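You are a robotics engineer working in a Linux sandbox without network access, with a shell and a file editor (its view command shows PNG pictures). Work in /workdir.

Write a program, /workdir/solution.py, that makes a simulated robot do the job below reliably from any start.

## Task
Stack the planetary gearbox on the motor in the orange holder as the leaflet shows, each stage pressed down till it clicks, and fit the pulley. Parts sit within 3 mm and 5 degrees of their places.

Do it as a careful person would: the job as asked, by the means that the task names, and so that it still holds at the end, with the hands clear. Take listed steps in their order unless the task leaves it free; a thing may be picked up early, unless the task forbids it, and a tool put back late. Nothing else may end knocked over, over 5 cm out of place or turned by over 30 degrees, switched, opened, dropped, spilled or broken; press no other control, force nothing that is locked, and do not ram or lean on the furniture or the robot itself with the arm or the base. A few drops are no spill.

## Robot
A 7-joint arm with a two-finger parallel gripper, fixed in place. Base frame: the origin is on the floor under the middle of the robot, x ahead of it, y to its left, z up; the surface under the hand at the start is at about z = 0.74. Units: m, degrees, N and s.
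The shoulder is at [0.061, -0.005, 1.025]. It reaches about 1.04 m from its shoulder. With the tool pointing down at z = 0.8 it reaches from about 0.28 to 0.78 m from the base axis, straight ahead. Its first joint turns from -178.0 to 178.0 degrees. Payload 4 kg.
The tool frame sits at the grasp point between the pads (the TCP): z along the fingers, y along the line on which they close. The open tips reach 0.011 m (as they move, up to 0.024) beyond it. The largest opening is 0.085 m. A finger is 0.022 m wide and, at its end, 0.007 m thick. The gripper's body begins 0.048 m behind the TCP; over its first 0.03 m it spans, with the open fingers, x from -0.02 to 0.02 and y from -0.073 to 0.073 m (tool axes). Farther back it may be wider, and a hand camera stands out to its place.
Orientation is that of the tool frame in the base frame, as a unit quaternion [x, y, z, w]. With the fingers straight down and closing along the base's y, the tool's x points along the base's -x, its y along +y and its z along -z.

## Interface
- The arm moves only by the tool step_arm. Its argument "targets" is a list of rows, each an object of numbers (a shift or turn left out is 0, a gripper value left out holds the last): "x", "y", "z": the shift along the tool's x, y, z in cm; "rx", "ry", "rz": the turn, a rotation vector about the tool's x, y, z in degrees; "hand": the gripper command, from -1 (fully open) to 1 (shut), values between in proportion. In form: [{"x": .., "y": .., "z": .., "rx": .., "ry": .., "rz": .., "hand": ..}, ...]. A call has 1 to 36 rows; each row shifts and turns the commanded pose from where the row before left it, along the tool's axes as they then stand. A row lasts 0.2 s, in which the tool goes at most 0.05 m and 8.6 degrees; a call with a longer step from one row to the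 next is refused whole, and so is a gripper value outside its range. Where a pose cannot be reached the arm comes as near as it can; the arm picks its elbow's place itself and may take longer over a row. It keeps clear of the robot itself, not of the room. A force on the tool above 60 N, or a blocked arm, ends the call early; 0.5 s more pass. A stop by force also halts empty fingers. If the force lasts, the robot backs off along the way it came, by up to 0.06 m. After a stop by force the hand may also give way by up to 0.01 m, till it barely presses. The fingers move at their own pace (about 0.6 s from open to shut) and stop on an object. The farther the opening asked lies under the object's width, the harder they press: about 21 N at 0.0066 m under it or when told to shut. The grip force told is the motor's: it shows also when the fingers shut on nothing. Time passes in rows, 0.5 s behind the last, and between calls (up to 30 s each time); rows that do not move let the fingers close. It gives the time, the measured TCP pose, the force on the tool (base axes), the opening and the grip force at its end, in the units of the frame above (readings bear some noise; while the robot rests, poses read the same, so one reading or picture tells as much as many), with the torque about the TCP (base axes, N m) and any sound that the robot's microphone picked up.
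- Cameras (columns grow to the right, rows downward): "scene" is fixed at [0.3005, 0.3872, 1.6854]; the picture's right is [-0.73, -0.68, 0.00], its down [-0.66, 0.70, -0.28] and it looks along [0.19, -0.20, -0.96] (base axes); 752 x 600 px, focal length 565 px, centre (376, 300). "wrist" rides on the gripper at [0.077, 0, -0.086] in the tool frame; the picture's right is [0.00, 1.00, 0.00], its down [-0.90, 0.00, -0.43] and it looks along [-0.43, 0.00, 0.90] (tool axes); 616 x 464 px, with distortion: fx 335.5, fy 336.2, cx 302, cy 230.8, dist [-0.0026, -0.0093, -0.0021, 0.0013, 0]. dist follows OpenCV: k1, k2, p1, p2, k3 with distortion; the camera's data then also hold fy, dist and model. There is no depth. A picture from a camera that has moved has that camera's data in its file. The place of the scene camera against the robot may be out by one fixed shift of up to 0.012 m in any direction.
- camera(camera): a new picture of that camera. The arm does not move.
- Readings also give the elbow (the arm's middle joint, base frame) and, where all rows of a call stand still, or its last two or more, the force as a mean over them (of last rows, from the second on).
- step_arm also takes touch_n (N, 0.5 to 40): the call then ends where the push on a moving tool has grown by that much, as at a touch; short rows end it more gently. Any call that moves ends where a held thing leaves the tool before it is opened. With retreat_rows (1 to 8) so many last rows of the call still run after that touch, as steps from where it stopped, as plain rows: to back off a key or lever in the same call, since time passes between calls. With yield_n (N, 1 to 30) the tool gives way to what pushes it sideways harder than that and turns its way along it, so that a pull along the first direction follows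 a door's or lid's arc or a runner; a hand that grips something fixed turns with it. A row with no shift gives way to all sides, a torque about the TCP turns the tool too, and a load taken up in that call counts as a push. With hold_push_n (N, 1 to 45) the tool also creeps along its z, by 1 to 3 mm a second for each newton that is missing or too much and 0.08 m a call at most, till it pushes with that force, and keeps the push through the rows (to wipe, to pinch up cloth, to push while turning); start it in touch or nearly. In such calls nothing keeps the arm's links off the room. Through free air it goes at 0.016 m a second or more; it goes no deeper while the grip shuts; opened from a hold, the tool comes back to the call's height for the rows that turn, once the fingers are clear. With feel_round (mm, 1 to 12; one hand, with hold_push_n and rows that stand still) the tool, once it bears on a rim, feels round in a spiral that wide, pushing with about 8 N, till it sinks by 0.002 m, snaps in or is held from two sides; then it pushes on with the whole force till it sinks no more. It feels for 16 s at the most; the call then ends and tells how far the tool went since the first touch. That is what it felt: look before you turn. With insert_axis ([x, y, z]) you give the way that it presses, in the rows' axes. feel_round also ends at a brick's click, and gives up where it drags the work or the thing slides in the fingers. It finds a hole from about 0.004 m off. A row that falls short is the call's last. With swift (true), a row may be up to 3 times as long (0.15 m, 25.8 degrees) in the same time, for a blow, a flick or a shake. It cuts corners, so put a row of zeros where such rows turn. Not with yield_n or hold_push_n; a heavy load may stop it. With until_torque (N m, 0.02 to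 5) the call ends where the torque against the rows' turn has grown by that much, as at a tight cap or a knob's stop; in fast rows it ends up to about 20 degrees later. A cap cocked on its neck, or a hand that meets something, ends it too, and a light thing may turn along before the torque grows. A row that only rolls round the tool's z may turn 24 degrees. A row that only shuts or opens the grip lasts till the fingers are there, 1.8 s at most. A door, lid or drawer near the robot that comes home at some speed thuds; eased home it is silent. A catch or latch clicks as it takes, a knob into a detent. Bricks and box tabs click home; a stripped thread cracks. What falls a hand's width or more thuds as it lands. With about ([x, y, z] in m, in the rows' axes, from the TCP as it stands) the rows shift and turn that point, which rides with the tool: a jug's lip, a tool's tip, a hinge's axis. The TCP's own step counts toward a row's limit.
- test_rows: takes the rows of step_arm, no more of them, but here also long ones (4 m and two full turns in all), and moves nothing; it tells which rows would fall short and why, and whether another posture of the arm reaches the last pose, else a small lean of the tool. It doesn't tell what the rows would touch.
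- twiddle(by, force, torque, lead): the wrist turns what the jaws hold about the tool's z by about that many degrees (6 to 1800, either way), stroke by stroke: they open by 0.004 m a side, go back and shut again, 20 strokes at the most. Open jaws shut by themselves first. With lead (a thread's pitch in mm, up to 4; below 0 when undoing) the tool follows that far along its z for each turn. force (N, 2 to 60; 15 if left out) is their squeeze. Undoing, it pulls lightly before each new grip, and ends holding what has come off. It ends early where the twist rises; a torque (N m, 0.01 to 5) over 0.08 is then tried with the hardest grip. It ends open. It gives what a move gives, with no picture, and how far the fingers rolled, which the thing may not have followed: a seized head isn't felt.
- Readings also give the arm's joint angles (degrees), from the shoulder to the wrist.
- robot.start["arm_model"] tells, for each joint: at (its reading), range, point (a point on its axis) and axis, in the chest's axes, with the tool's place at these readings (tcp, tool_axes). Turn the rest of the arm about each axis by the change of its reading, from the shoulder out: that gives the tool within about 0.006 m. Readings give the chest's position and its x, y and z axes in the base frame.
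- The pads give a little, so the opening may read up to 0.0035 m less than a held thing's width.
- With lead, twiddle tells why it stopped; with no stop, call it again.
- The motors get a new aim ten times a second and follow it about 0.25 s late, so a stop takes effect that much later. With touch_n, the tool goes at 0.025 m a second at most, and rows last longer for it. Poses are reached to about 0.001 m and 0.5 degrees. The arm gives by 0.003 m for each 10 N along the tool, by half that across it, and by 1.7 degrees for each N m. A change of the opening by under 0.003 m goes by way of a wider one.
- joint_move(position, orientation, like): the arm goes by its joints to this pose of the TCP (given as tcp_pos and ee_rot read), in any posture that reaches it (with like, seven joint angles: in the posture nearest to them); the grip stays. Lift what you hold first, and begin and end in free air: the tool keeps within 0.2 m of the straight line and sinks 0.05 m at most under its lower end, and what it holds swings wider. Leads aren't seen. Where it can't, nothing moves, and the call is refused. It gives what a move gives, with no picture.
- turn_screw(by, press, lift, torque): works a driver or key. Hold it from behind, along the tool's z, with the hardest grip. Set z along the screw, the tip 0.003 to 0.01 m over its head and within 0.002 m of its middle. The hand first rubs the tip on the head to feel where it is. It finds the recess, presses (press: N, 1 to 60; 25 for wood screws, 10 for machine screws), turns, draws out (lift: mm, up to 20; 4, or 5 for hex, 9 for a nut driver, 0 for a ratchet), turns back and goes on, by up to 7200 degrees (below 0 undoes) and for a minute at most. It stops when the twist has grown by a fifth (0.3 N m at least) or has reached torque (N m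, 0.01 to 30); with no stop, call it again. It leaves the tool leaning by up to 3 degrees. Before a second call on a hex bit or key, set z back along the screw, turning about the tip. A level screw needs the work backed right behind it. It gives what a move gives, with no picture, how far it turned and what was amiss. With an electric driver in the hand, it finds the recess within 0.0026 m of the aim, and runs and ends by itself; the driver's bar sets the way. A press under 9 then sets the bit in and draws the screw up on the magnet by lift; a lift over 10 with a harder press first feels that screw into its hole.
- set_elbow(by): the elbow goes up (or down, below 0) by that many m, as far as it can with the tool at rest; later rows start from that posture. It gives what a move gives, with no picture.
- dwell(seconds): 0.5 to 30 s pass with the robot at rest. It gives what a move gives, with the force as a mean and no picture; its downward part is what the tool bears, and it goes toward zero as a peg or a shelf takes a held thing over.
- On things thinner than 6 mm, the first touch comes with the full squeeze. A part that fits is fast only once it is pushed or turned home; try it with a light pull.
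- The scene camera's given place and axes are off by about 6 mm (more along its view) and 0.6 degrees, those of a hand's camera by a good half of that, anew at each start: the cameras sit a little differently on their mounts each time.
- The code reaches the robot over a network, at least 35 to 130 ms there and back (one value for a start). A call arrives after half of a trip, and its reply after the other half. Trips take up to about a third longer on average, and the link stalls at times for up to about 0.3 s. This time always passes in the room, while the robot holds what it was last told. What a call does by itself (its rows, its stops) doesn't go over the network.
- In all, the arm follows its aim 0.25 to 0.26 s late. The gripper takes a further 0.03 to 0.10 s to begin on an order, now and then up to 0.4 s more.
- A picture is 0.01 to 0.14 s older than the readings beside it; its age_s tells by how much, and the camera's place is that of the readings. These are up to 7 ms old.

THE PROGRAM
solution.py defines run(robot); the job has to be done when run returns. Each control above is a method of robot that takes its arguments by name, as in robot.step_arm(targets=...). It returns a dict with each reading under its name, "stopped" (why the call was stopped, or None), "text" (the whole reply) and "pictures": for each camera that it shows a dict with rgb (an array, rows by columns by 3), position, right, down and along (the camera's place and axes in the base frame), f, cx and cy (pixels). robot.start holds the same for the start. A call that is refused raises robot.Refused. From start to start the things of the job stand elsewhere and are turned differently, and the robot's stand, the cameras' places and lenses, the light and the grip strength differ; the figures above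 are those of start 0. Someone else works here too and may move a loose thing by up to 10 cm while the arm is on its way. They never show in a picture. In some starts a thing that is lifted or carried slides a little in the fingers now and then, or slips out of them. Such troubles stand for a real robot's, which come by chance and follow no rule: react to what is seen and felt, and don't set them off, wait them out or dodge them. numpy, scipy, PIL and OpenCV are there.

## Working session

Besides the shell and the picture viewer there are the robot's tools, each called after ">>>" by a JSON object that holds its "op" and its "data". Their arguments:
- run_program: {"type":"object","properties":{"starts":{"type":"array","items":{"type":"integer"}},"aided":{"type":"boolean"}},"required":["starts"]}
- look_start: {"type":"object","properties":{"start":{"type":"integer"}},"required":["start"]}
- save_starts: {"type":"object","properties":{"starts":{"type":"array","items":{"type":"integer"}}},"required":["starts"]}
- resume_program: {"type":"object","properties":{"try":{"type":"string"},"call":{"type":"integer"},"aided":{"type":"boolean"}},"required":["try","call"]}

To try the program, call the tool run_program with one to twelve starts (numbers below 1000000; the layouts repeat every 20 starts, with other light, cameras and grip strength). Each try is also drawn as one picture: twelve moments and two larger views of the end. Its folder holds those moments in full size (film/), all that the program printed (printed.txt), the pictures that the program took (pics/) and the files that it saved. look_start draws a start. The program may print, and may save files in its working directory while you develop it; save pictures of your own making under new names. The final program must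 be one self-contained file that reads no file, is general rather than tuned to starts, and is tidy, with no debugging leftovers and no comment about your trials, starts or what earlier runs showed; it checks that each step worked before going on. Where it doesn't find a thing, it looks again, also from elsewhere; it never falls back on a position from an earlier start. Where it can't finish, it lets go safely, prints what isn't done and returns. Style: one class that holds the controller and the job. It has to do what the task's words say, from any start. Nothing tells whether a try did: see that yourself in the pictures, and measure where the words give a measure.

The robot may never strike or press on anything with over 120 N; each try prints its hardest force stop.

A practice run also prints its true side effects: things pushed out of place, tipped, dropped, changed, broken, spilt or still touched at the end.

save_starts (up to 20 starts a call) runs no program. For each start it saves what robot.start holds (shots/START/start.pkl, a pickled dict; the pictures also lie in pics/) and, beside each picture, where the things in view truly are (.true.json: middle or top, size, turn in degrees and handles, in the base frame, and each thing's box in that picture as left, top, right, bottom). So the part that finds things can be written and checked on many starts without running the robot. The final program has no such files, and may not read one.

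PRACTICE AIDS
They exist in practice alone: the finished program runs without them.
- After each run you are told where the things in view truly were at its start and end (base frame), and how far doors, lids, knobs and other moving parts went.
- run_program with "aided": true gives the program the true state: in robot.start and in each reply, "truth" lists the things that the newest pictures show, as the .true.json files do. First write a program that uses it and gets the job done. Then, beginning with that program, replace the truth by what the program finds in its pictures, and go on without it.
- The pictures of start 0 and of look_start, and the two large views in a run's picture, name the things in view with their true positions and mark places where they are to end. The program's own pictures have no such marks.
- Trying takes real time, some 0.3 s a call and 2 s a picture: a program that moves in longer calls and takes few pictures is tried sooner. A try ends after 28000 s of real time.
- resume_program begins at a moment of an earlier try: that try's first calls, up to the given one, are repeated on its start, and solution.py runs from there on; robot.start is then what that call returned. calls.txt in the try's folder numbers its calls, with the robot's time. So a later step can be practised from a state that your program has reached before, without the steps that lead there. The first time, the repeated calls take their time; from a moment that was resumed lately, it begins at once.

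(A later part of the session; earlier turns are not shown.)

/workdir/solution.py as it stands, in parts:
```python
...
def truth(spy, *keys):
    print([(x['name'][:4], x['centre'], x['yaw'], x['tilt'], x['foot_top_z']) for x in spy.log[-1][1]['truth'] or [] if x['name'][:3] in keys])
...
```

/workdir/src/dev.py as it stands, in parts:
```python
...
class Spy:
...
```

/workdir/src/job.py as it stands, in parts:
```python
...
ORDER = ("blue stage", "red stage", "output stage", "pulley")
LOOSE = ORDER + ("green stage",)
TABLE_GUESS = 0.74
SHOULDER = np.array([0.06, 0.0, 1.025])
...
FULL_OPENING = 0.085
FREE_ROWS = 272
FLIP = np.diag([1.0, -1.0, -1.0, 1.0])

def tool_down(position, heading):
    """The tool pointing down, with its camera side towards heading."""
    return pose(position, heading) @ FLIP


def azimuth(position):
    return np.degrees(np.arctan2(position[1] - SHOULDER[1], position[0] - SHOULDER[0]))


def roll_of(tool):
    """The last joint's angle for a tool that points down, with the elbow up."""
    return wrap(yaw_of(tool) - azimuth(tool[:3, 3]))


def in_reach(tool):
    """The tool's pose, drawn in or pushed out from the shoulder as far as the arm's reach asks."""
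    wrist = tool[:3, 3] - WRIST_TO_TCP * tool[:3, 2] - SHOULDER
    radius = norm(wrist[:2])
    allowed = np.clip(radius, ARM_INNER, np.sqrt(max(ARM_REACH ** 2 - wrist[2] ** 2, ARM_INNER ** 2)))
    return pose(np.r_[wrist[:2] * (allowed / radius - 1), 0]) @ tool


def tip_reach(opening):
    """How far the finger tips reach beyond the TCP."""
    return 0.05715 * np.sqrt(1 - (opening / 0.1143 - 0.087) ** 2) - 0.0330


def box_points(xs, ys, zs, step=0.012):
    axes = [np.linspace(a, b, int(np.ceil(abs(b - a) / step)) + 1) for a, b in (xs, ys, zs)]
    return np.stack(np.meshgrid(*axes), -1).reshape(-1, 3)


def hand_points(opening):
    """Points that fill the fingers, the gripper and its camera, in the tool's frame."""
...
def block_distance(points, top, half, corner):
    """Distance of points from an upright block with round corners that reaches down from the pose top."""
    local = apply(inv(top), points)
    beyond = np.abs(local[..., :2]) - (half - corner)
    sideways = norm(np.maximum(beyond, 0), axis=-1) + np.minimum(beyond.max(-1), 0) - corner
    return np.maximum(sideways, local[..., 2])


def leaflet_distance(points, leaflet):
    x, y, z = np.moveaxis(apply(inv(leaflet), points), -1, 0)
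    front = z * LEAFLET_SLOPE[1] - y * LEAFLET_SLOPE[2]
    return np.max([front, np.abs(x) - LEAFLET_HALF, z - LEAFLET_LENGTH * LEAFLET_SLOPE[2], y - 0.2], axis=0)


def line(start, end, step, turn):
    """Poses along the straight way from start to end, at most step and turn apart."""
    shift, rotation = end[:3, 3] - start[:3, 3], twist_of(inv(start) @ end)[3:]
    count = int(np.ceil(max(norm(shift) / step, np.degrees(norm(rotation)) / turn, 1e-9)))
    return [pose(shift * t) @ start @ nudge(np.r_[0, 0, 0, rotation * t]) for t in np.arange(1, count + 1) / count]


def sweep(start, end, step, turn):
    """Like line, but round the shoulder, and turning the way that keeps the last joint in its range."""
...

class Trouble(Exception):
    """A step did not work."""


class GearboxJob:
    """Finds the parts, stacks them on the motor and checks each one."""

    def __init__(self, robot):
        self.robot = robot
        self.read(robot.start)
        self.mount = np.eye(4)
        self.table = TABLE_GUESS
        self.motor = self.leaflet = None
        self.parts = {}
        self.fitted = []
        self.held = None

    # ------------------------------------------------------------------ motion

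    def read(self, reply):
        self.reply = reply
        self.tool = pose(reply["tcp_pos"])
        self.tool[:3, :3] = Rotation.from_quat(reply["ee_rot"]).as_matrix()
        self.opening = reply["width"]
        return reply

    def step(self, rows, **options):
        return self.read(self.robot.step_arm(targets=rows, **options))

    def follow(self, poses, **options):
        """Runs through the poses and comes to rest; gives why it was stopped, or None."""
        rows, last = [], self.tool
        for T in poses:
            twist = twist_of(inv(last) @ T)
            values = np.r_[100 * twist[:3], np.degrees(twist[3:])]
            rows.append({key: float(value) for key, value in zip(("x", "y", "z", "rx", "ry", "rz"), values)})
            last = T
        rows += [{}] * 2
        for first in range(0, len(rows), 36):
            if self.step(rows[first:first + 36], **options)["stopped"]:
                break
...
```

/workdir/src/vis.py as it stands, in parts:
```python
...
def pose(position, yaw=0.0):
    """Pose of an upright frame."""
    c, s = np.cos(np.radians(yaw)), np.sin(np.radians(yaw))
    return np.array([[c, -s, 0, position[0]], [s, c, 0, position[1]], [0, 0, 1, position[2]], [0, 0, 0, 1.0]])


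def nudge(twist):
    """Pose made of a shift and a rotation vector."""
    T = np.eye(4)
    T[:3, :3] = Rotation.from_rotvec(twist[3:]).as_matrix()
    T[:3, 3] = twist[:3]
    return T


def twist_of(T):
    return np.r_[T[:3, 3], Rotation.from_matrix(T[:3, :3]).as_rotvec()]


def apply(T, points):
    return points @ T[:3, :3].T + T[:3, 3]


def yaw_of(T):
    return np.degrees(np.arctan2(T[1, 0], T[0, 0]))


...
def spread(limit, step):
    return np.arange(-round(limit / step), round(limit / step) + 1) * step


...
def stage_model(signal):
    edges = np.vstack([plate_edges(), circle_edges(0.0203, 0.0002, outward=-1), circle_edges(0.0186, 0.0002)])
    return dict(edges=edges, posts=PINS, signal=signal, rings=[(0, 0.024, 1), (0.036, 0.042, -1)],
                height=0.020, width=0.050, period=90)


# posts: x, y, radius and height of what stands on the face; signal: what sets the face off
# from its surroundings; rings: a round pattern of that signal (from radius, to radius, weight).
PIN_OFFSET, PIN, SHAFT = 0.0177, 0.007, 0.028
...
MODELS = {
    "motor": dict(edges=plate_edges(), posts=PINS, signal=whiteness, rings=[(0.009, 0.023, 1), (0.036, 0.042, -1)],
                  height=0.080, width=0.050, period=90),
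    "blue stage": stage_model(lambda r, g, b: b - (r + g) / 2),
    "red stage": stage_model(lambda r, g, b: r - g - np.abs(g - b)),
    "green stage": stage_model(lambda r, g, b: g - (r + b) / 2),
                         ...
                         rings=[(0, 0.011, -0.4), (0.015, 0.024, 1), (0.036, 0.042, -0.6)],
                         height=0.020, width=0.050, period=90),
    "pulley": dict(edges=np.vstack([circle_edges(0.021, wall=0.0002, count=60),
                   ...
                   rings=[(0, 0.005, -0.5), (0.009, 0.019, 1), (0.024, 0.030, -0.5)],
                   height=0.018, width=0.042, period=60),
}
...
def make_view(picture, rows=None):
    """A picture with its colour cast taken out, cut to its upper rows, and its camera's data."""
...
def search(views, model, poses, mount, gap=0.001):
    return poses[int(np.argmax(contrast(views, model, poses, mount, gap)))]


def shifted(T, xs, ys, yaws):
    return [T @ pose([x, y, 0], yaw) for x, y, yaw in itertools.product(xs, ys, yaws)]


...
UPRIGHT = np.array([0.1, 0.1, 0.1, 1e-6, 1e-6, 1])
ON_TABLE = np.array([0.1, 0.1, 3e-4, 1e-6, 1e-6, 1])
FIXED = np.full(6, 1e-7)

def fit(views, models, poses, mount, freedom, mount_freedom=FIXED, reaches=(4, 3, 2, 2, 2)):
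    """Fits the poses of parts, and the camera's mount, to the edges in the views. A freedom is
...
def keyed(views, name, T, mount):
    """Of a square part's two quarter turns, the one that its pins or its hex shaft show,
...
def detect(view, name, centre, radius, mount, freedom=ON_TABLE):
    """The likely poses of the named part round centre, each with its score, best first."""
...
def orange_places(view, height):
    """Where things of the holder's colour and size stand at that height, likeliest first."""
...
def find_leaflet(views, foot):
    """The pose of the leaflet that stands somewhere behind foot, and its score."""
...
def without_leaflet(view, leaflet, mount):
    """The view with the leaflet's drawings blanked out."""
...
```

```bash
cd /workdir && cut -c1-200 $(ls -d runs/*|tail -1)/printed.txt | head -34
```

```text
grip red stage [-0.04 -0.73  5.69] change [-0.04  0.06 -0.18] [-0.06  0.11  0.35] [0.96] 0.05
[('blue', [0.404, -0.248, 0.834], -135.0, 0, [0.82, 0.847]), ('red ', [0.404, -0.248, 0.862], -135.0, 1, [0.848, 0.876]), ('arm ', [0.404, -0.248, 0.785], -135.0, 0, [0.744, 0.827])]
down pos [0.45 0.16 3.54] rot [ 0.02  0.   -0.06] F [-0.39  0.32 -0.63] T [ 0.   -0.01  0.01] n 6
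down pos [ 1.   -0.5   6.53] rot [0.44 0.18 0.15] F [-0.71  1.69  5.79] T [ 0.14 -0.08  0.03] n 9
down pos [0.18 0.44 3.74] rot [ 0.07 -0.1   0.05] F [-0.44 -0.51 -1.08] T [-0.03  0.03  0.02] n 14
down pos [-0.11  0.26  3.14] rot [-0.34 -0.02  0.04] F [ 0.52 -0.03 -0.88] T [ 0.02 -0.02  0.  ] n 20
down pos [-0.16  0.79  4.04] rot [ 0.   -0.25  0.05] F [ 0.74 -0.87 -1.53] T [-0.04 -0.01  0.02] n 26
down pos [0.04 0.44 3.64] rot [ 0.07 -0.1   0.05] F [-0.66 -0.03 -0.83] T [-0.04 -0.04 -0.02] n 30
down pos [-0.13  0.29  2.93] rot [-0.07  0.21  0.04] F [0.47 1.24 0.  ] T [ 0.01 -0.01  0.01] n 36
down pos [-0.4  -0.38  6.54] rot [0.38 0.03 0.05] F [-0.27  2.03  5.8 ] T [ 0.11 -0.07  0.02] n 39
down pos [-0.13  0.42  4.04] rot [-0.17  0.17 -0.11] F [ 0.5   0.07 -1.56] T [-0.01 -0.02 -0.01] n 45
grip red stage [-0.   -0.64  5.81] change [ 0.04  0.05 -0.07] [0.03 0.09 0.12] [0.94] 0.05
[('blue', [0.404, -0.248, 0.834], -135.0, 0, [0.82, 0.847]), ('red ', [0.403, -0.248, 0.862], -135.0, 1, [0.848, 0.876]), ('arm ', [0.404, -0.248, 0.785], -135.0, 0, [0.744, 0.827])]
down pos [0.14 0.17 3.22] rot [-0.22  0.13 -0.04] F [-0.13 -0.07 -1.14] T [0.02 0.02 0.  ] n 52
down pos [-0.01 -0.1   3.42] rot [-0.12  0.17 -0.04] F [-0.15  0.46 -0.81] T [-0.02 -0.01  0.01] n 55
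down pos [0.36 0.3  3.92] rot [ 0.33 -0.01  0.01] F [-0.67  0.03 -1.05] T [-0.03 -0.    0.03] n 59
down pos [-1.6  -1.58  7.22] rot [ 0.02 -0.14  0.01] F [0.99 0.95 5.61] T [ 0.15 -0.12 -0.02] n 65
down pos [ 0.27 -0.16  6.03] rot [ 0.04 -0.5   0.12] F [-0.88  3.11  6.45] T [ 0.15 -0.03  0.05] n 69
down pos [-0.19  0.13  3.32] rot [ 0.12 -0.1   0.01] F [0.46 0.69 0.59] T [-0.01  0.04 -0.01] n 72
down pos [ 0.31 -0.35  6.32] rot [ 0.27 -0.16  0.01] F [-0.73  1.47  5.55] T [ 0.14 -0.04  0.07] n 75
down pos [0.08 0.27 2.72] rot [0.08 0.01 0.01] F [ 0.16 -0.01 -0.92] T [ 0.01 -0.05  0.  ] n 81
down pos [0.13 0.17 3.72] rot [-0.27  0.24  0.01] F [-1.88  0.96 -1.01] T [0.02 0.06 0.  ] n 84
grip red stage [-0.24 -0.55  5.57] change [-0.05 -0.    0.02] [-0.23  0.09 -0.24] [0.96] 0.05
[('blue', [0.404, -0.248, 0.834], -136.0, 0, [0.82, 0.847]), ('red ', [0.404, -0.249, 0.862], -135.0, 1, [0.848, 0.876]), ('arm ', [0.404, -0.248, 0.785], -136.0, 0, [0.744, 0.827])]
down pos [-0.21  0.31  3.35] rot [ 0.27 -0.11 -0.05] F [1.25 0.9  0.11] T [ 0.01 -0.05  0.01] n 88
down pos [-0.36  0.44  2.15] rot [ 0.12 -0.05 -0.05] F [ 0.02  0.06 -1.  ] T [ 0.03  0.   -0.01] n 94
down pos [ 0.22 -0.12  6.35] rot [ 0.16 -0.15  0.36] F [0.09 2.96 5.56] T [ 0.06 -0.01 -0.03] n 100
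down pos [-0.1   0.3   3.35] rot [ 0.14  0.21 -0.16] F [-0.06  3.26  5.44] T [ 0.04 -0.02  0.02] n 103
down pos [-0.45  0.33  3.25] rot [-0.22  0.18 -0.16] F [ 1.59  0.25 -1.05] T [ 0.02 -0.05  0.02] n 106
down pos [0.33 0.   6.35] rot [-0.07  0.12  0.46] F [-0.62  2.06  6.05] T [ 0.15 -0.02  0.04] n 109
down pos [-0.05  0.58  3.26] rot [ 0.1  -0.31 -0.15] F [-0.84 -0.51 -1.36] T [-0.01  0.02  0.01] n 112
down pos [ 0.82 -0.07  6.75] rot [-0.12  0.23  0.46] F [-0.62  1.96  5.54] T [ 0.11 -0.03  0.03] n 115
down pos [ 0.12 -0.    2.85] rot [ 0.65  0.17 -0.01] F [-1.19  3.18  4.86] T [ 0.01 -0.01  0.01] n 118
grip red stage [-0.18 -0.44  5.81] change [0.03 0.07 0.02] [0.06 0.11 0.23] [0.95] 0.05
```

```bash
cd /workdir && cp src/job.py w/job_old.py && python3 - <<'E'
s=open('src/job.py').read()
a=s.index('class Trouble(')
head=s[:a]
body='''class Trouble(Exception):
    """A step did not work."""


class GearboxJob:
    """Finds the parts, stacks them on the motor and checks each one."""

    def __init__(self, robot):
        self.robot = robot
        self.sounds = []
        self.read(robot.start)
        self.mount = np.eye(4)
        self.table = TABLE_GUESS
        self.motor = self.leaflet = None
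        self.parts = {}
        self.fitted = []
        self.held = self.grip = self.home = None

    # ------------------------------------------------------------------ motion

    def listen(self, reply):
        for text in reply.get("text", "").splitlines():
            if text.startswith("heard:"):
                self.sounds += text[len("heard:"):].replace(",", " ").split()
        return reply

    def read(self, reply):
        self.tool = pose(reply["tcp_pos"])
        self.tool[:3, :3] = Rotation.from_quat(reply["ee_rot"]).as_matrix()
        self.opening = reply["width"]
        return self.listen(reply)

    def step(self, rows, **options):
        return self.read(self.robot.step_arm(targets=rows, **options))["stopped"]

    def follow(self, poses, **options):
        """Runs through the poses and comes to rest; gives why it was stopped, or None."""
        rows, last = [], self.tool
        for T in poses:
            twist = twist_of(inv(last) @ T)
            values = np.r_[100 * twist[:3], np.degrees(twist[3:])]
            rows.append({key: float(value) for key, value in zip(("x", "y", "z", "rx", "ry", "rz"), values)})
            last = T
        rows += [{}] * 2
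        for first in range(0, len(rows), 36):
            stopped = self.step(rows[first:first + 36], **options)
            if stopped:
                return stopped
        return None

    def glide(self, target, step=0.015, **options):
        """Goes straight to the target; a stop on the way is trouble."""
        stopped = self.follow(line(self.tool, target, step, 5), **options)
        if stopped:
            raise Trouble(stopped)

    def touch(self, target, force, step=0.001):
        """Goes slowly towards the target until it meets that force, and tells if it did."""
        return bool(self.follow(line(self.tool, target, step, 5), touch_n=force))

    def lift(self, height, step=0.01):
        self.glide(in_reach(above(self.tool, height)), step)

    def miss(self, target):
        """How far the tool is off the target: sideways, along its axis and in angle."""
        twist = twist_of(inv(target) @ self.tool)
        return norm(twist[:2]), abs(twist[2]), np.degrees(norm(twist[3:]))

    def settle(self, target, within, tries=4):
        """Corrects the tool's pose until it is within that distance of the target, sideways."""
        for _ in range(tries):
            sideways, along, angle = self.miss(target)
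            if sideways < within and along < 0.001 and angle < 0.6:
                break
            self.glide(target, 0.006)

    def open_to(self, opening):
        self.step([{"hand": float(np.clip(1 - 2 * opening / FULL_OPENING, -1, 1))}])

    def stack_top(self):
        """Pose of the top face of the uppermost part that is fitted, or of the motor."""
        return above(self.motor, sum(RISE[name] for name in self.fitted))

    def clearance(self, tools, opening, ignore=()):
        """The least distance between the hand, with what it holds, and the things around."""
        points = hand_points(opening)
        if self.held:
            half = MODELS[self.held]["width"] / 2
            points = np.vstack([points, apply(self.grip, box_points((-half, half), (-half, half), (-0.02, 0)))])
        points = np.array([apply(T, points) for T in tools])
        blocks = [(above(T, CROWN[name]), MODELS[name]["width"] / 2, 0.021 if name == "pulley" else 0.006)
                  for name, T in self.parts.items() if name not in ignore]
        if self.motor is not None and "stack" not in ignore:
            foot = above(self.motor, -MODELS["motor"]["height"])
            blocks += [(above(foot, 0.047), 0.039, 0.039), (above(self.stack_top(), PIN), 0.033, 0.033)]
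            blocks += [(foot @ pose([side, 0, 0.01]), 0.011, 0.0) for side in (-0.05, 0.05)]
            if self.fitted[-1:] == ["output stage"]:
                blocks.append((above(self.stack_top(), SHAFT), 0.008, 0.008))
        distances = [block_distance(points, *block).min() for block in blocks]
        if self.leaflet is not None:
            distances.append(leaflet_distance(points, self.leaflet).min())
        return min(distances, default=1.0)

    def route(self, target, height, step):
        """The way up to that height, across, and down to the target."""
        up, over = (in_reach(above(T, max(0, height - T[2, 3]))) for T in (self.tool, target))
        rise = line(self.tool, up, step, 7) if height > self.tool[2, 3] + 0.001 else []
        sink = line(over, target, step, 7) if height > target[2, 3] + 0.001 else []
        across = [in_reach(T) for T in sweep(up if rise else self.tool, over if sink else target, step, 7)]
        return rise, across, sink

    def travel(self, target):
        """Goes to the target by the lowest way that keeps clear of everything."""
        margin = min(0.02, self.clearance([self.tool], self.opening), self.clearance([target], self.opening)) - 0.002
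        for height in self.table + np.arange(0.06, LOOKOUT + 0.03, 0.02):
            if self.clearance(self.route(target, height, 0.012)[1], self.opening) > margin:
                break
        stopped = self.follow(sum(self.route(target, height, 0.025 if self.held else 0.035), []))
        if stopped or self.miss(target)[0] > 0.02:
            raise Trouble(stopped or "the arm fell short of its aim")

    def take_posture(self, target):
        """Brings the arm above the leaflet's height, and then to the target with the elbow up."""
        self.lift(max(0, self.table + LOOKOUT + 0.02 - self.tool[2, 3]), 0.03)
        like = [azimuth(target[:3, 3]), 30, 0, 55, 0, 95, roll_of(target)]
        try:
            self.read(self.robot.joint_move(position=target[:3, 3].tolist(), like=[float(a) for a in like],
                                            orientation=Rotation.from_matrix(target[:3, :3]).as_quat().tolist()))
        except self.robot.Refused:
            self.travel(target)

    # ----------------------------------------------------------------- looking

    def look(self, rows=None, camera="wrist"):
        return make_view(self.listen(self.robot.camera(camera=camera))["pictures"][camera], rows)

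    def table_view(self):
        return without_leaflet(self.look(FREE_ROWS), self.leaflet, self.mount)

    def view_pose(self, point, heading, height, ahead, lean=(0, 0), room=0.008):
        """A tool pose that has point that far ahead of the TCP, on the camera's side, and at least
        that far below it."""
        target = tool_down(point, heading) @ nudge(np.radians([0, 0, 0, *lean, 0])) @ pose([-ahead, 0, -height])
        while self.clearance([in_reach(target)], self.opening) < room:
            target = above(target, 0.01)
        return in_reach(target)

    def lookout(self, place, roll):
        return in_reach(tool_down([*place[:2], self.table + LOOKOUT], azimuth(place) + roll))

    def note_parts(self, view, centre, radius, names):
        """Notes the poses of those named parts that the view shows upright on the table, and gives their names."""
        seen = []
        for name in names:
            found = detect(view, name, [*centre[:2], self.table + MODELS[name]["height"]], radius, self.mount)
            if found and found[0][0] > MODELS[name]["sure"]:
                self.parts[name] = found[0][1]
                seen.append(name)
        return seen

    def survey(self):
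        """Finds the motor, the leaflet and the loose parts from above, and gives the views."""
        scene = make_view(self.robot.start["pictures"]["scene"])
        places = orange_places(scene, self.table + 0.03)[:2] + [apply(pose(SHOULDER, a), [0.5, 0, 0]) for a in (0, -45, 45, -90, 90)]
        for place in places:
            self.take_posture(self.lookout(place, 0))
            views = [self.look(FREE_ROWS)]
            found = [item for holder in orange_places(views[0], self.table + 0.03)[:2]
                     for item in detect(views[0], "motor", [*holder[:2], self.table + MODELS["motor"]["height"]], 0.06,
                                        self.mount, UPRIGHT * [1, 1, 0.03, 1, 1, 1]) if item[0] > MODELS["motor"]["sure"]]
            if found:
                break
        else:
            raise Trouble("the motor in the orange holder was not found")
        self.motor = max(found, key=lambda item: item[0])[1]
        for roll in (-50, 50):
            self.travel(self.lookout(self.motor[:3, 3], roll))
            views.append(self.look(FREE_ROWS))
        self.leaflet, _ = find_leaflet([scene] + views, np.r_[self.motor[:2, 3], self.table])
        for view in views:
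            self.note_parts(without_leaflet(view, self.leaflet, self.mount), self.motor[:3, 3], 0.42,
                            [name for name in LOOSE if name not in self.parts])
        return views

    def calibrate(self, views):
        """Views the motor from all round to learn how the camera sits on the hand, and the motor's exact pose."""
        centre = self.motor[:3, 3]
        for roll, height, ahead, lean in CALIBRATION_VIEWS:
            self.travel(self.view_pose(centre, azimuth(centre) + roll, height, ahead, lean, 0.02))
            views.append(self.look(FREE_ROWS))
        names = ["motor", *self.parts]
        poses, self.mount, shares = fit(views, [MODELS[name] for name in names], [self.motor, *self.parts.values()],
                                        self.mount, UPRIGHT, np.r_[[0.004] * 3, [0.007] * 3], (12, 8, 6, 4, 3, 2, 2, 2))
        if np.median(shares[0]) < 0.55:
            raise Trouble("the views of the motor do not agree")
        self.parts = dict(zip(names[1:], poses[1:]))
        self.motor, _ = keyed(views[-len(CALIBRATION_VIEWS):], "motor", poses[0], self.mount)
        self.table = self.motor[2, 3] - MODELS["motor"]["height"]

    def find(self, name):
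        """Seeks a loose part from above, first where it was last, and notes the others on the way."""
        centre = self.motor[:3, 3]
        stands = [(self.parts.pop(name)[:3, 3], 0)] if name in self.parts else []
        stands += [(centre, roll) for roll in (0, -80, 80)]
        stands += [(apply(self.leaflet, [x, y, 0]), roll) for x in (-0.25, 0.25) for y, roll in ((-0.1, 0), (-0.3, 60))]
        for place, roll in stands:
            self.travel(self.lookout(place, roll))
            if name in self.note_parts(self.table_view(), place, 0.35, self.loose()):
                return
        raise Trouble(f"the {name} was not found")

    def loose(self):
        return [name for name in LOOSE if name not in self.fitted]

    # ----------------------------------------------------------------- picking

    def grasp_for(self, name):
        """The tool pose with the most room for taking the part."""
        model, part = MODELS[name], self.parts[name]
        place = [*part[:2, 3], self.table + 0.004 + tip_reach(model["width"])]

        def merit(grasp):
            room = self.clearance([above(grasp, z) for z in (0, 0.02, 0.04, 0.06)], model["width"] + GAP, [name])
            return min(room, 0.02) - roll_cost(grasp)

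        turns = range(0, 360, 15 if name == "pulley" else 90)
        return max((tool_down(place, yaw_of(part) + turn) for turn in turns), key=merit)

    def close_view(self, name, height, ahead):
        """Looks at a loose part from near by, and notes its pose and those of its neighbours."""
        centre = self.parts[name][:3, 3]
        self.travel(self.view_pose(centre, yaw_of(self.grasp_for(name)), height, ahead))
        view = self.table_view()
        if name not in self.note_parts(view, centre, 0.15, self.loose()):
            raise Trouble(f"the {name} is not where it was")
        return view

    def pick(self, name):
        model = MODELS[name]
        self.open_to(model["width"] + GAP)
        views = [self.close_view(name, 0.07, 0.055), self.close_view(name, 0.055, 0.02)]
        self.parts[name], clarity = keyed(views[1:], name, self.parts[name], self.mount)
        if clarity < 0.25:
            raise Trouble(f"the turn of the {name} is not clear")
        grasp = self.grasp_for(name)
        self.travel(in_reach(above(grasp, 0.03)))
        self.settle(in_reach(above(grasp, 0.03)), 0.0015)
        self.glide(grasp, 0.005, touch_n=6)
        self.settle(grasp, 0.001)
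        if self.miss(grasp)[0] > 0.005 or self.locate(self.look(), name, self.parts[name], 0.003, ON_TABLE) is None:
            raise Trouble(f"the {name} is not between the fingers")
        self.open_to(0)
        if abs(self.opening - model["width"]) > 0.004:
            raise Trouble(f"the fingers missed the {name}")
        self.held, self.home, self.grip = name, self.parts[name], inv(self.tool) @ self.parts.pop(name)
        self.lift(0.035, 0.008)

    def locate(self, view, name, T, within, freedom, heights=(0,)):
        """The pose that the view shows of a part expected near the pose T, or None."""
        near = spread(within, 0.001)
        T = search([view], MODELS[name], [above(S, z) for S in shifted(T, near, near, [0]) for z in heights], self.mount)
        (T,), _, shares = fit([view], [MODELS[name]], [T], self.mount, freedom)
        return T if shares[0, 0] > 0.6 else None

    def measure_grip(self, view):
        """Measures how the held part sits between the fingers."""
        model = MODELS[self.held]
        slides = [nudge(np.r_[x, 0, z, 0, np.radians(lean), 0]) @ self.grip
                  for x in spread(0.008, 0.001) for z in spread(0.008, 0.001) for lean in spread(9, 3)]
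        T = search([view], model, [self.tool @ T for T in slides], self.mount)
        (T,), _, shares = fit([view], [model], [T], self.mount, np.array([0.01, 0.01, 0.01, 0.1, 0.1, 0.2]))
        if shares[0, 0] < 0.6:
            raise Trouble(f"the {self.held} does not sit in the fingers as it should")
        self.grip = inv(self.tool) @ T

    def let_go(self):
        self.open_to(MODELS[self.held]["width"] + GAP)
        self.held = None

    def put_back(self):
        """Sets the held part down where it was taken."""
        name, target = self.held, self.home @ inv(self.grip)
        self.travel(in_reach(above(target, 0.02)))
        self.touch(above(target, -0.005), 4, 0.002)
        self.let_go()
        self.parts[name] = self.home

    # ----------------------------------------------------------------- fitting

    def seat_for(self, name):
        """The pose in which the held part belongs: of its like turns the handiest."""
        def merit(seat):
            tool = above(seat, 0.03) @ inv(self.grip)
            return min(self.clearance([tool, tool @ BESIDE], self.opening, ["stack"]), 0.02) - roll_cost(tool)

        turns = range(0, 360, 60 if name == "pulley" else 180)
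        return max((self.stack_top() @ pose([0, 0, RISE[name]], turn) for turn in turns), key=merit)

    def present(self, name):
        """Holds the part beside the stack, measures both in one view and gives the part's seat."""
        self.travel(above(self.seat_for(name), ENTRY[name] + 0.02) @ inv(self.grip) @ BESIDE)
        view = self.look()
        self.measure_grip(view)
        top = self.locate(dict(view, rgb=view["rgb"][:ROWS_OVER_PART]), ["motor", *self.fitted][-1], self.stack_top(), 0.004, ON_TABLE)
        if top is None:
            raise Trouble("the top of the stack is not where it was")
        self.motor = pose([*top[:2, 3], self.motor[2, 3]], yaw_of(top))
        return self.seat_for(name)

    def engage(self, name):
        """Lowers the held part until the pins or the shaft are well inside it, but not home.
        Where it comes down on their tips, it is lifted and tried a little to the side."""
        entry = ENTRY[name]
        for attempt in range(16):
            if attempt % 8 == 0:
                seat = self.present(name)
                self.travel(above(seat, entry + 0.008) @ inv(self.grip))
            self.measure_grip(self.look())
            aim = seat @ pose([0, 0, 0], 137.5 * attempt) @ pose([0.0003 * np.sqrt(max(attempt - 2, 0)), 0, 0], -137.5 * attempt)
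            self.settle(above(aim, entry + 0.002) @ inv(self.grip), 0.0004)
            self.glide(above(aim, entry - 0.0035) @ inv(self.grip), 0.002)
            if name == "pulley":
                self.touch(above(aim, 0.005) @ inv(self.grip), 4, 0.002)
            if (self.tool @ self.grip)[2, 3] - seat[2, 3] < entry - (0.007 if name == "pulley" else 0.0024):
                return seat
            self.lift(0.006)
        raise Trouble(f"the {name} does not go on")

    def inspect(self, name, seat, play):
        """Checks from above that the part stands level over its seat, at most play above it."""
        self.open_to(MODELS[name]["width"] + GAP)
        self.glide(self.view_pose(seat[:3, 3], yaw_of(self.tool), CROWN[name] + 0.04, 0.0, room=0) @ pose([0, 0, 0]))
        T = self.locate(self.look(), name, seat, 0.002, FREE, np.arange(0, play, 0.001))
        if T is None:
            raise Trouble(f"the {name} is not on the stack")
        off = twist_of(inv(seat) @ T)
        if norm(off[:2]) > 0.003 or abs(off[2]) > play or np.degrees(norm(off[3:5])) > 5:
            raise Trouble(f"the {name} sits askew on the stack")
        return T

    def press(self, name, seat):
        """Presses the part home with the finger tips: a stage in its middle, till it clicks;
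        the pulley on both sides of the shaft."""
        self.open_to(0.018 if name == "pulley" else 0)
        home = tool_down(above(seat, CROWN[name] + tip_reach(self.opening))[:3, 3], yaw_of(self.tool))
        self.settle(above(home, 0.012 if name == "pulley" else 0.007), 0.0015)
        for force in (8, 15, 25):
            self.touch(above(home, -0.012), force)
            if self.tool[2, 3] - home[2, 3] < 0.002 and (name == "pulley" or "snap" in self.sounds):
                break
        else:
            raise Trouble(f"the {name} does not go home")
        self.lift(0.015)

    def fit_part(self, name):
        if name not in self.parts:
            self.find(name)
        self.pick(name)
        self.sounds.clear()
        seat = self.engage(name)
        self.let_go()
        self.inspect(name, seat, 0.02 if name == "pulley" else 0.005)
        self.press(name, seat)
        self.inspect(name, seat, 0.003)
        self.fitted.append(name)

    def recover(self, name):
        """Frees the hand after a step that did not work, and looks for the part anew."""
        if self.held and abs(self.opening - MODELS[self.held]["width"]) < 0.004:
            self.lift(0.03)
            self.put_back()
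        elif self.held:
            self.parts[name] = pose([*self.tool[:2, 3], self.table + MODELS[name]["height"]])
            self.let_go()
        self.open_to(MODELS[name]["width"] + GAP)
        self.lift(0.04)
        self.find(name)

    def run(self):
        try:
            self.calibrate(self.survey())
            for name in ORDER:
                for attempt in range(ATTEMPTS):
                    try:
                        if attempt:
                            self.recover(name)
                        self.fit_part(name)
                        break
                    except Trouble as trouble:
                        print(f"Trouble with the {name}: {trouble}")
                else:
                    break
        except (Trouble, self.robot.Refused) as trouble:
            print(f"Stopped: {trouble}")
        self.lift(0.08, 0.03)
        missing = [name for name in ORDER if name not in self.fitted]
        print("Not fitted: " + ", ".join(missing) if missing else "The gearbox is stacked and the pulley is fitted.")
'''
head=head.replace('''FREE_ROWS = 272
''','''GAP = 0.016
LOOKOUT = 0.35
ATTEMPTS = 5
FREE_ROWS, ROWS_OVER_PART = 272, 220
BESIDE = pose([-0.05, 0, 0])
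RISE = {"blue stage": 0.0200, "red stage": 0.0203, "output stage": 0.0203, "pulley": 0.0210}
ENTRY = {"blue stage": PIN, "red stage": PIN, "output stage": PIN, "pulley": SHAFT - 0.003}
CROWN = {"blue stage": PIN, "red stage": PIN, "green stage": PIN, "output stage": SHAFT, "pulley": 0.0}
CALIBRATION_VIEWS = ((120, 0.06, 0.05, (0, 0)), (70, 0.09, 0.02, (18, 0)), (30, 0.05, 0.04, (0, 0)),
                     (0, 0.09, 0.04, (0, -15)), (-60, 0.06, 0.05, (0, 0)), (-70, 0.09, 0.02, (-18, 0)),
                     (-130, 0.05, 0.04, (0, 0)))
''').replace('''def in_reach(tool):''','''def roll_cost(tool):
    """The room that is worth giving up to spare the last joint this roll."""
    roll = abs(roll_of(tool))
    return 2e-5 * roll + 3e-4 * max(0, roll - 135) + (roll > 165)


def in_reach(tool):''')
open('src/job.py','w').write(head+body)
s=open('src/vis.py').read()
s=s.replace('''def apply(T, points):
    return points @ T[:3, :3].T + T[:3, 3]
''','''def above(T, height):
    return pose([0, 0, height]) @ T


def apply(T, points):
    return np.asarray(points) @ T[:3, :3].T + T[:3, 3]
''')
s=s.replace("height=0.020, width=0.050, period=90)\n\n\n#","height=0.020, width=0.050, period=90, sure=0.65)\n\n\n#")
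s=s.replace("height=0.080, width=0.050, period=90)","height=0.080, width=0.050, period=90, sure=0.55)").replace("height=0.020, width=0.050, period=90),","height=0.020, width=0.050, period=90, sure=0.65),").replace("period=60)","period=60, sure=0.75)")
s=s.replace("FIXED = np.full(6, 1e-7)","FREE = np.array([0.1, 0.1, 0.1, 1, 1, 1])\nFIXED = np.full(6, 1e-7)")
open('src/vis.py','w').write(s)
E
cat > src/end.py <<'E'


def run(robot):
    GearboxJob(robot).run()
E
cat > src/trace.py <<'E'
import sys, time
DEG = np.array([1e3,1e3,1e3,57.3,57.3,57.3])
class DevJob(GearboxJob):
    def read(s, r): s.reply = r; return super().read(r)
    def say(s, *a): print('%3d %5.1f' % (s.robot.n, s.reply['t']), *a)
    def tr(s, name):
        k = {'pulley': 'toothed pulley', 'motor': 'arm motor', 'output stage': 'output stage'}.get(name, name.replace(' stage', ' gear stage'))
        x = s.robot.truth.get(k); return x and (x['centre'], x['yaw'], x['tilt'])
    def calibrate(s, v):
        s.say('survey', s.reply['joint angles'], list(s.parts)); super().calibrate(v); s.say('calib', twist_of(s.mount)*1000, round(s.table, 5), s.motor[:2,3]*1000, round(yaw_of(s.motor),1), s.tr('motor'))
    def measure_grip(s, v):
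        b = s.grip; super().measure_grip(v)
        d = (s.grip - b)[:3,3]*1000; r = twist_of(s.grip @ inv(b))[3:]*57.3
        if norm(d) > 0.8 or norm(r) > 0.8: s.say(' grip', s.grip[:3,3]*1000, 'moved', d, r)
    def pick(s, name):
        s.say('pick', name); super().pick(name); s.say(' picked roll %.0f force %.0f' % (roll_of(s.tool), s.reply['finger_force']), s.reply['joint angles'])
    def present(s, name):
        b = s.motor; s.seat = super().present(name); s.say(' present roll %.0f' % roll_of(s.tool), (twist_of(inv(b) @ s.motor)*DEG)[[0,1,5]]); return s.seat
    def lift(s, h, *a):
        if h == 0.006: s.pos('  miss')
        super().lift(h, *a)
    def pos(s, tag):
        R = s.seat[:3,:3].T; s.say(tag, twist_of(inv(s.seat) @ s.tool @ s.grip)*DEG, 'F', R @ s.reply.get('mean force', s.reply['force']))
    def engage(s, name):
        seat = super().engage(name); s.pos('  IN  '); return seat
    def inspect(s, name, seat, play):
        T = super().inspect(name, seat, play); s.say(' inspect', twist_of(inv(seat) @ T)*DEG, s.tr(name)); return T
    def touch(s, target, force, *a):
        r = super().touch(target, force, *a); s.say('  touch', force, r, round((s.tool[2,3] - target[2,3])*1000, 1)); return r
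    def recover(s, *a):
        s.say('RECOVER', s.opening, s.tool[:3,3]*1000); return super().recover(*a)
    def find(s, name):
        super().find(name); s.say('found', name, s.parts[name][:3,3]*1000, s.tr(name))
def run(robot):
    spy = Spy(robot); spy.quiet = True; j = DevJob(spy); spy.job = j
    out = []
    import builtins
    class Tee:
        def write(s, t): out.append(t)
        def flush(s): pass
    real = sys.stdout; sys.stdout = Tee()
    try: j.run()
    except Exception: traceback.print_exc(file=sys.stdout)
    sys.stdout = real; text = ''.join(out); open('trace.txt', 'w').write(text)
    L = text.split('\n')
    print('misses', text.count('miss ['), 'sounds', [l.split('heard: ')[1] for l in L if 'heard: ' in l])
    print('\n'.join(l[:170] for l in L if l.startswith(('Trouble', 'Stopped', 'Not', 'The', 'Trace')) or 'Error' in l))
    pickle.dump(spy.log, open('log.pkl', 'wb'))
E
cat > w/dev.sh <<'E'
cat src/vis.py src/job.py src/dev.py src/trace.py > solution.py
E
sh w/dev.sh; python3 -c "import solution"
```

```text
(no output)
```

>>> {"op": "run_program", "data": {"starts": [9,6,2], "aided": true}}

```text
start 9: the program ran to its end; ended at 259 s after 175 calls; force stops 0; side effects: none; picture: runs/016_start9/film.png
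truly, at the start (base frame, m): toothed pulley middle [0.38, -0.153, 0.749], turned -84.0 degrees; blue gear stage middle [0.477, -0.033, 0.753], turned -81.0 degrees; red gear stage middle [0.241, -0.313, 0.753], turned -116.0 degrees; output stage middle [0.32, -0.354, 0.764], turned -118.0 degrees; green gear stage middle [0.431, -0.099, 0.753], turned -143.0 degrees; arm motor middle [0.403, -0.248, 0.785], turned -135.0 degrees; planetary gearbox leaflet middle [0.52, -0.38, 0.873], turned -134.0 degrees
truly, at the end (base frame, m): toothed pulley middle [0.403, -0.248, 0.893], turned 164.0 degrees; blue gear stage middle [0.403, -0.248, 0.834], turned -135.0 degrees; red gear stage middle [0.403, -0.248, 0.854], turned -135.0 degrees; output stage middle [0.403, -0.248, 0.885], turned 44.0 degrees; arm motor middle [0.403, -0.248, 0.785], turned -135.0 degrees; planetary gearbox leaflet middle [0.52, -0.38, 0.873], turned -134.0 degrees; green gear stage middle [0.431, -0.099, 0.753], turned -143.0 degrees
misses 6 sounds ['snap', 'snap', 'snap']
The gearbox is stacked and the pulley is fitted.

start 6: the program ran to its end; ended at 286 s after 196 calls; force stops 0; side effects: none; picture: runs/016_start6/film.png
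truly, at the start (base frame, m): toothed pulley middle [0.119, -0.554, 0.749], turned -158.0 degrees; blue gear stage middle [0.415, -0.545, 0.753], turned -12.0 degrees; red gear stage middle [0.168, -0.463, 0.753], turned -74.0 degrees; output stage middle [0.041, -0.509, 0.764], turned -24.0 degrees; arm motor middle [0.21, -0.56, 0.785], turned -180.0 degrees; green gear stage middle [0.335, -0.475, 0.753], turned 172.0 degrees
truly, at the end (base frame, m): toothed pulley middle [0.21, -0.56, 0.893], turned -121.0 degrees; blue gear stage middle [0.21, -0.56, 0.834], turned 0.0 degrees; red gear stage middle [0.21, -0.56, 0.854], turned 0.0 degrees; output stage middle [0.21, -0.56, 0.885], turned 0.0 degrees; arm motor middle [0.21, -0.56, 0.785], turned -180.0 degrees; planetary gearbox leaflet middle [0.16, -0.734, 0.873], turned -177.0 degrees; green gear stage middle [0.335, -0.475, 0.753], turned 172.0 degrees
misses 5 sounds ['snap', 'snap', 'snap', 'thud']
Trouble with the pulley: stopped in row 7: the held thing left the tool; the commanded pose is now the measured one
The gearbox is stacked and the pulley is fitted.

start 2: the program ran to its end; ended at 336 s after 214 calls; force stops 0; side effects: none; picture: runs/016_start2/film.png
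truly, at the start (base frame, m): toothed pulley middle [0.437, -0.513, 0.749], turned -24.0 degrees; blue gear stage middle [0.362, -0.533, 0.753], turned -3.0 degrees; red gear stage middle [0.18, -0.538, 0.753], turned 43.0 degrees; output stage middle [0.083, -0.501, 0.764], turned -151.0 degrees; arm motor middle [0.26, -0.51, 0.785], turned -180.0 degrees; planetary gearbox leaflet middle [0.24, -0.685, 0.873], turned -180.0 degrees
truly, at the end (base frame, m): toothed pulley middle [0.26, -0.51, 0.893], turned -60.0 degrees; blue gear stage middle [0.26, -0.51, 0.834], turned 0.0 degrees; red gear stage middle [0.26, -0.51, 0.854], turned 180.0 degrees; output stage middle [0.26, -0.51, 0.885], turned 180.0 degrees; arm motor middle [0.26, -0.51, 0.785], turned 180.0 degrees; planetary gearbox leaflet middle [0.24, -0.685, 0.873], turned -180.0 degrees; green gear stage middle [0.385, -0.425, 0.753], turned 172.0 degrees
misses 0 sounds ['snap', 'snap', 'thud', 'snap']
Trouble with the blue stage: stopped in row 8: the held thing left the tool; the commanded pose is now the measured one
Trouble with the output stage: stopped in row 10: the held thing left the tool; the commanded pose is now the measured one
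Trouble with the pulley: stopped in row 8: the held thing left the tool; the commanded pose is now the measured one
Trouble with the pulley: stopped in row 7: the held thing left the tool; the commanded pose is now the measured one
The gearbox is stacked and the pulley is fitted.
```

```bash
cd /workdir && ls && ls src w runs | head -120 && wc -l src/*.py
```

```text
pics
runs
shots
solution.py
src
start0
w
runs:
002_start9
003_start6
004_start6
005_start9
006_start9
007_start9
008_start13
008_start2
008_start9
009_start9
010_start9
011_start9
012_start9
013_start9
014_start9
015_start9
016_start2
016_start6
016_start9

src:
dev.py
end.py
exp1.py
exp2.py
exp3.py
exp4.py
exp_base.py
job.py
state.py
trace.py
vis.py

w:
a.py
b.py
ba0.py
ba1.py
base.py
c.py
crop.py
dev.sh
geo.py
geo2.py
geo3.py
hand.py
job_old.py
m0.png
m1.png
m2.png
m3.png
m4.png
mont.py
mw.png
state.py
t1.py
tools.py
u.py
x0.npy
z.png
   27 src/dev.py
    4 src/end.py
   39 src/exp1.py
   13 src/exp2.py
   21 src/exp3.py
   47 src/exp4.py
   16 src/exp_base.py
  514 src/job.py
    1 src/state.py
   48 src/trace.py
  355 src/vis.py
 1085 total
```

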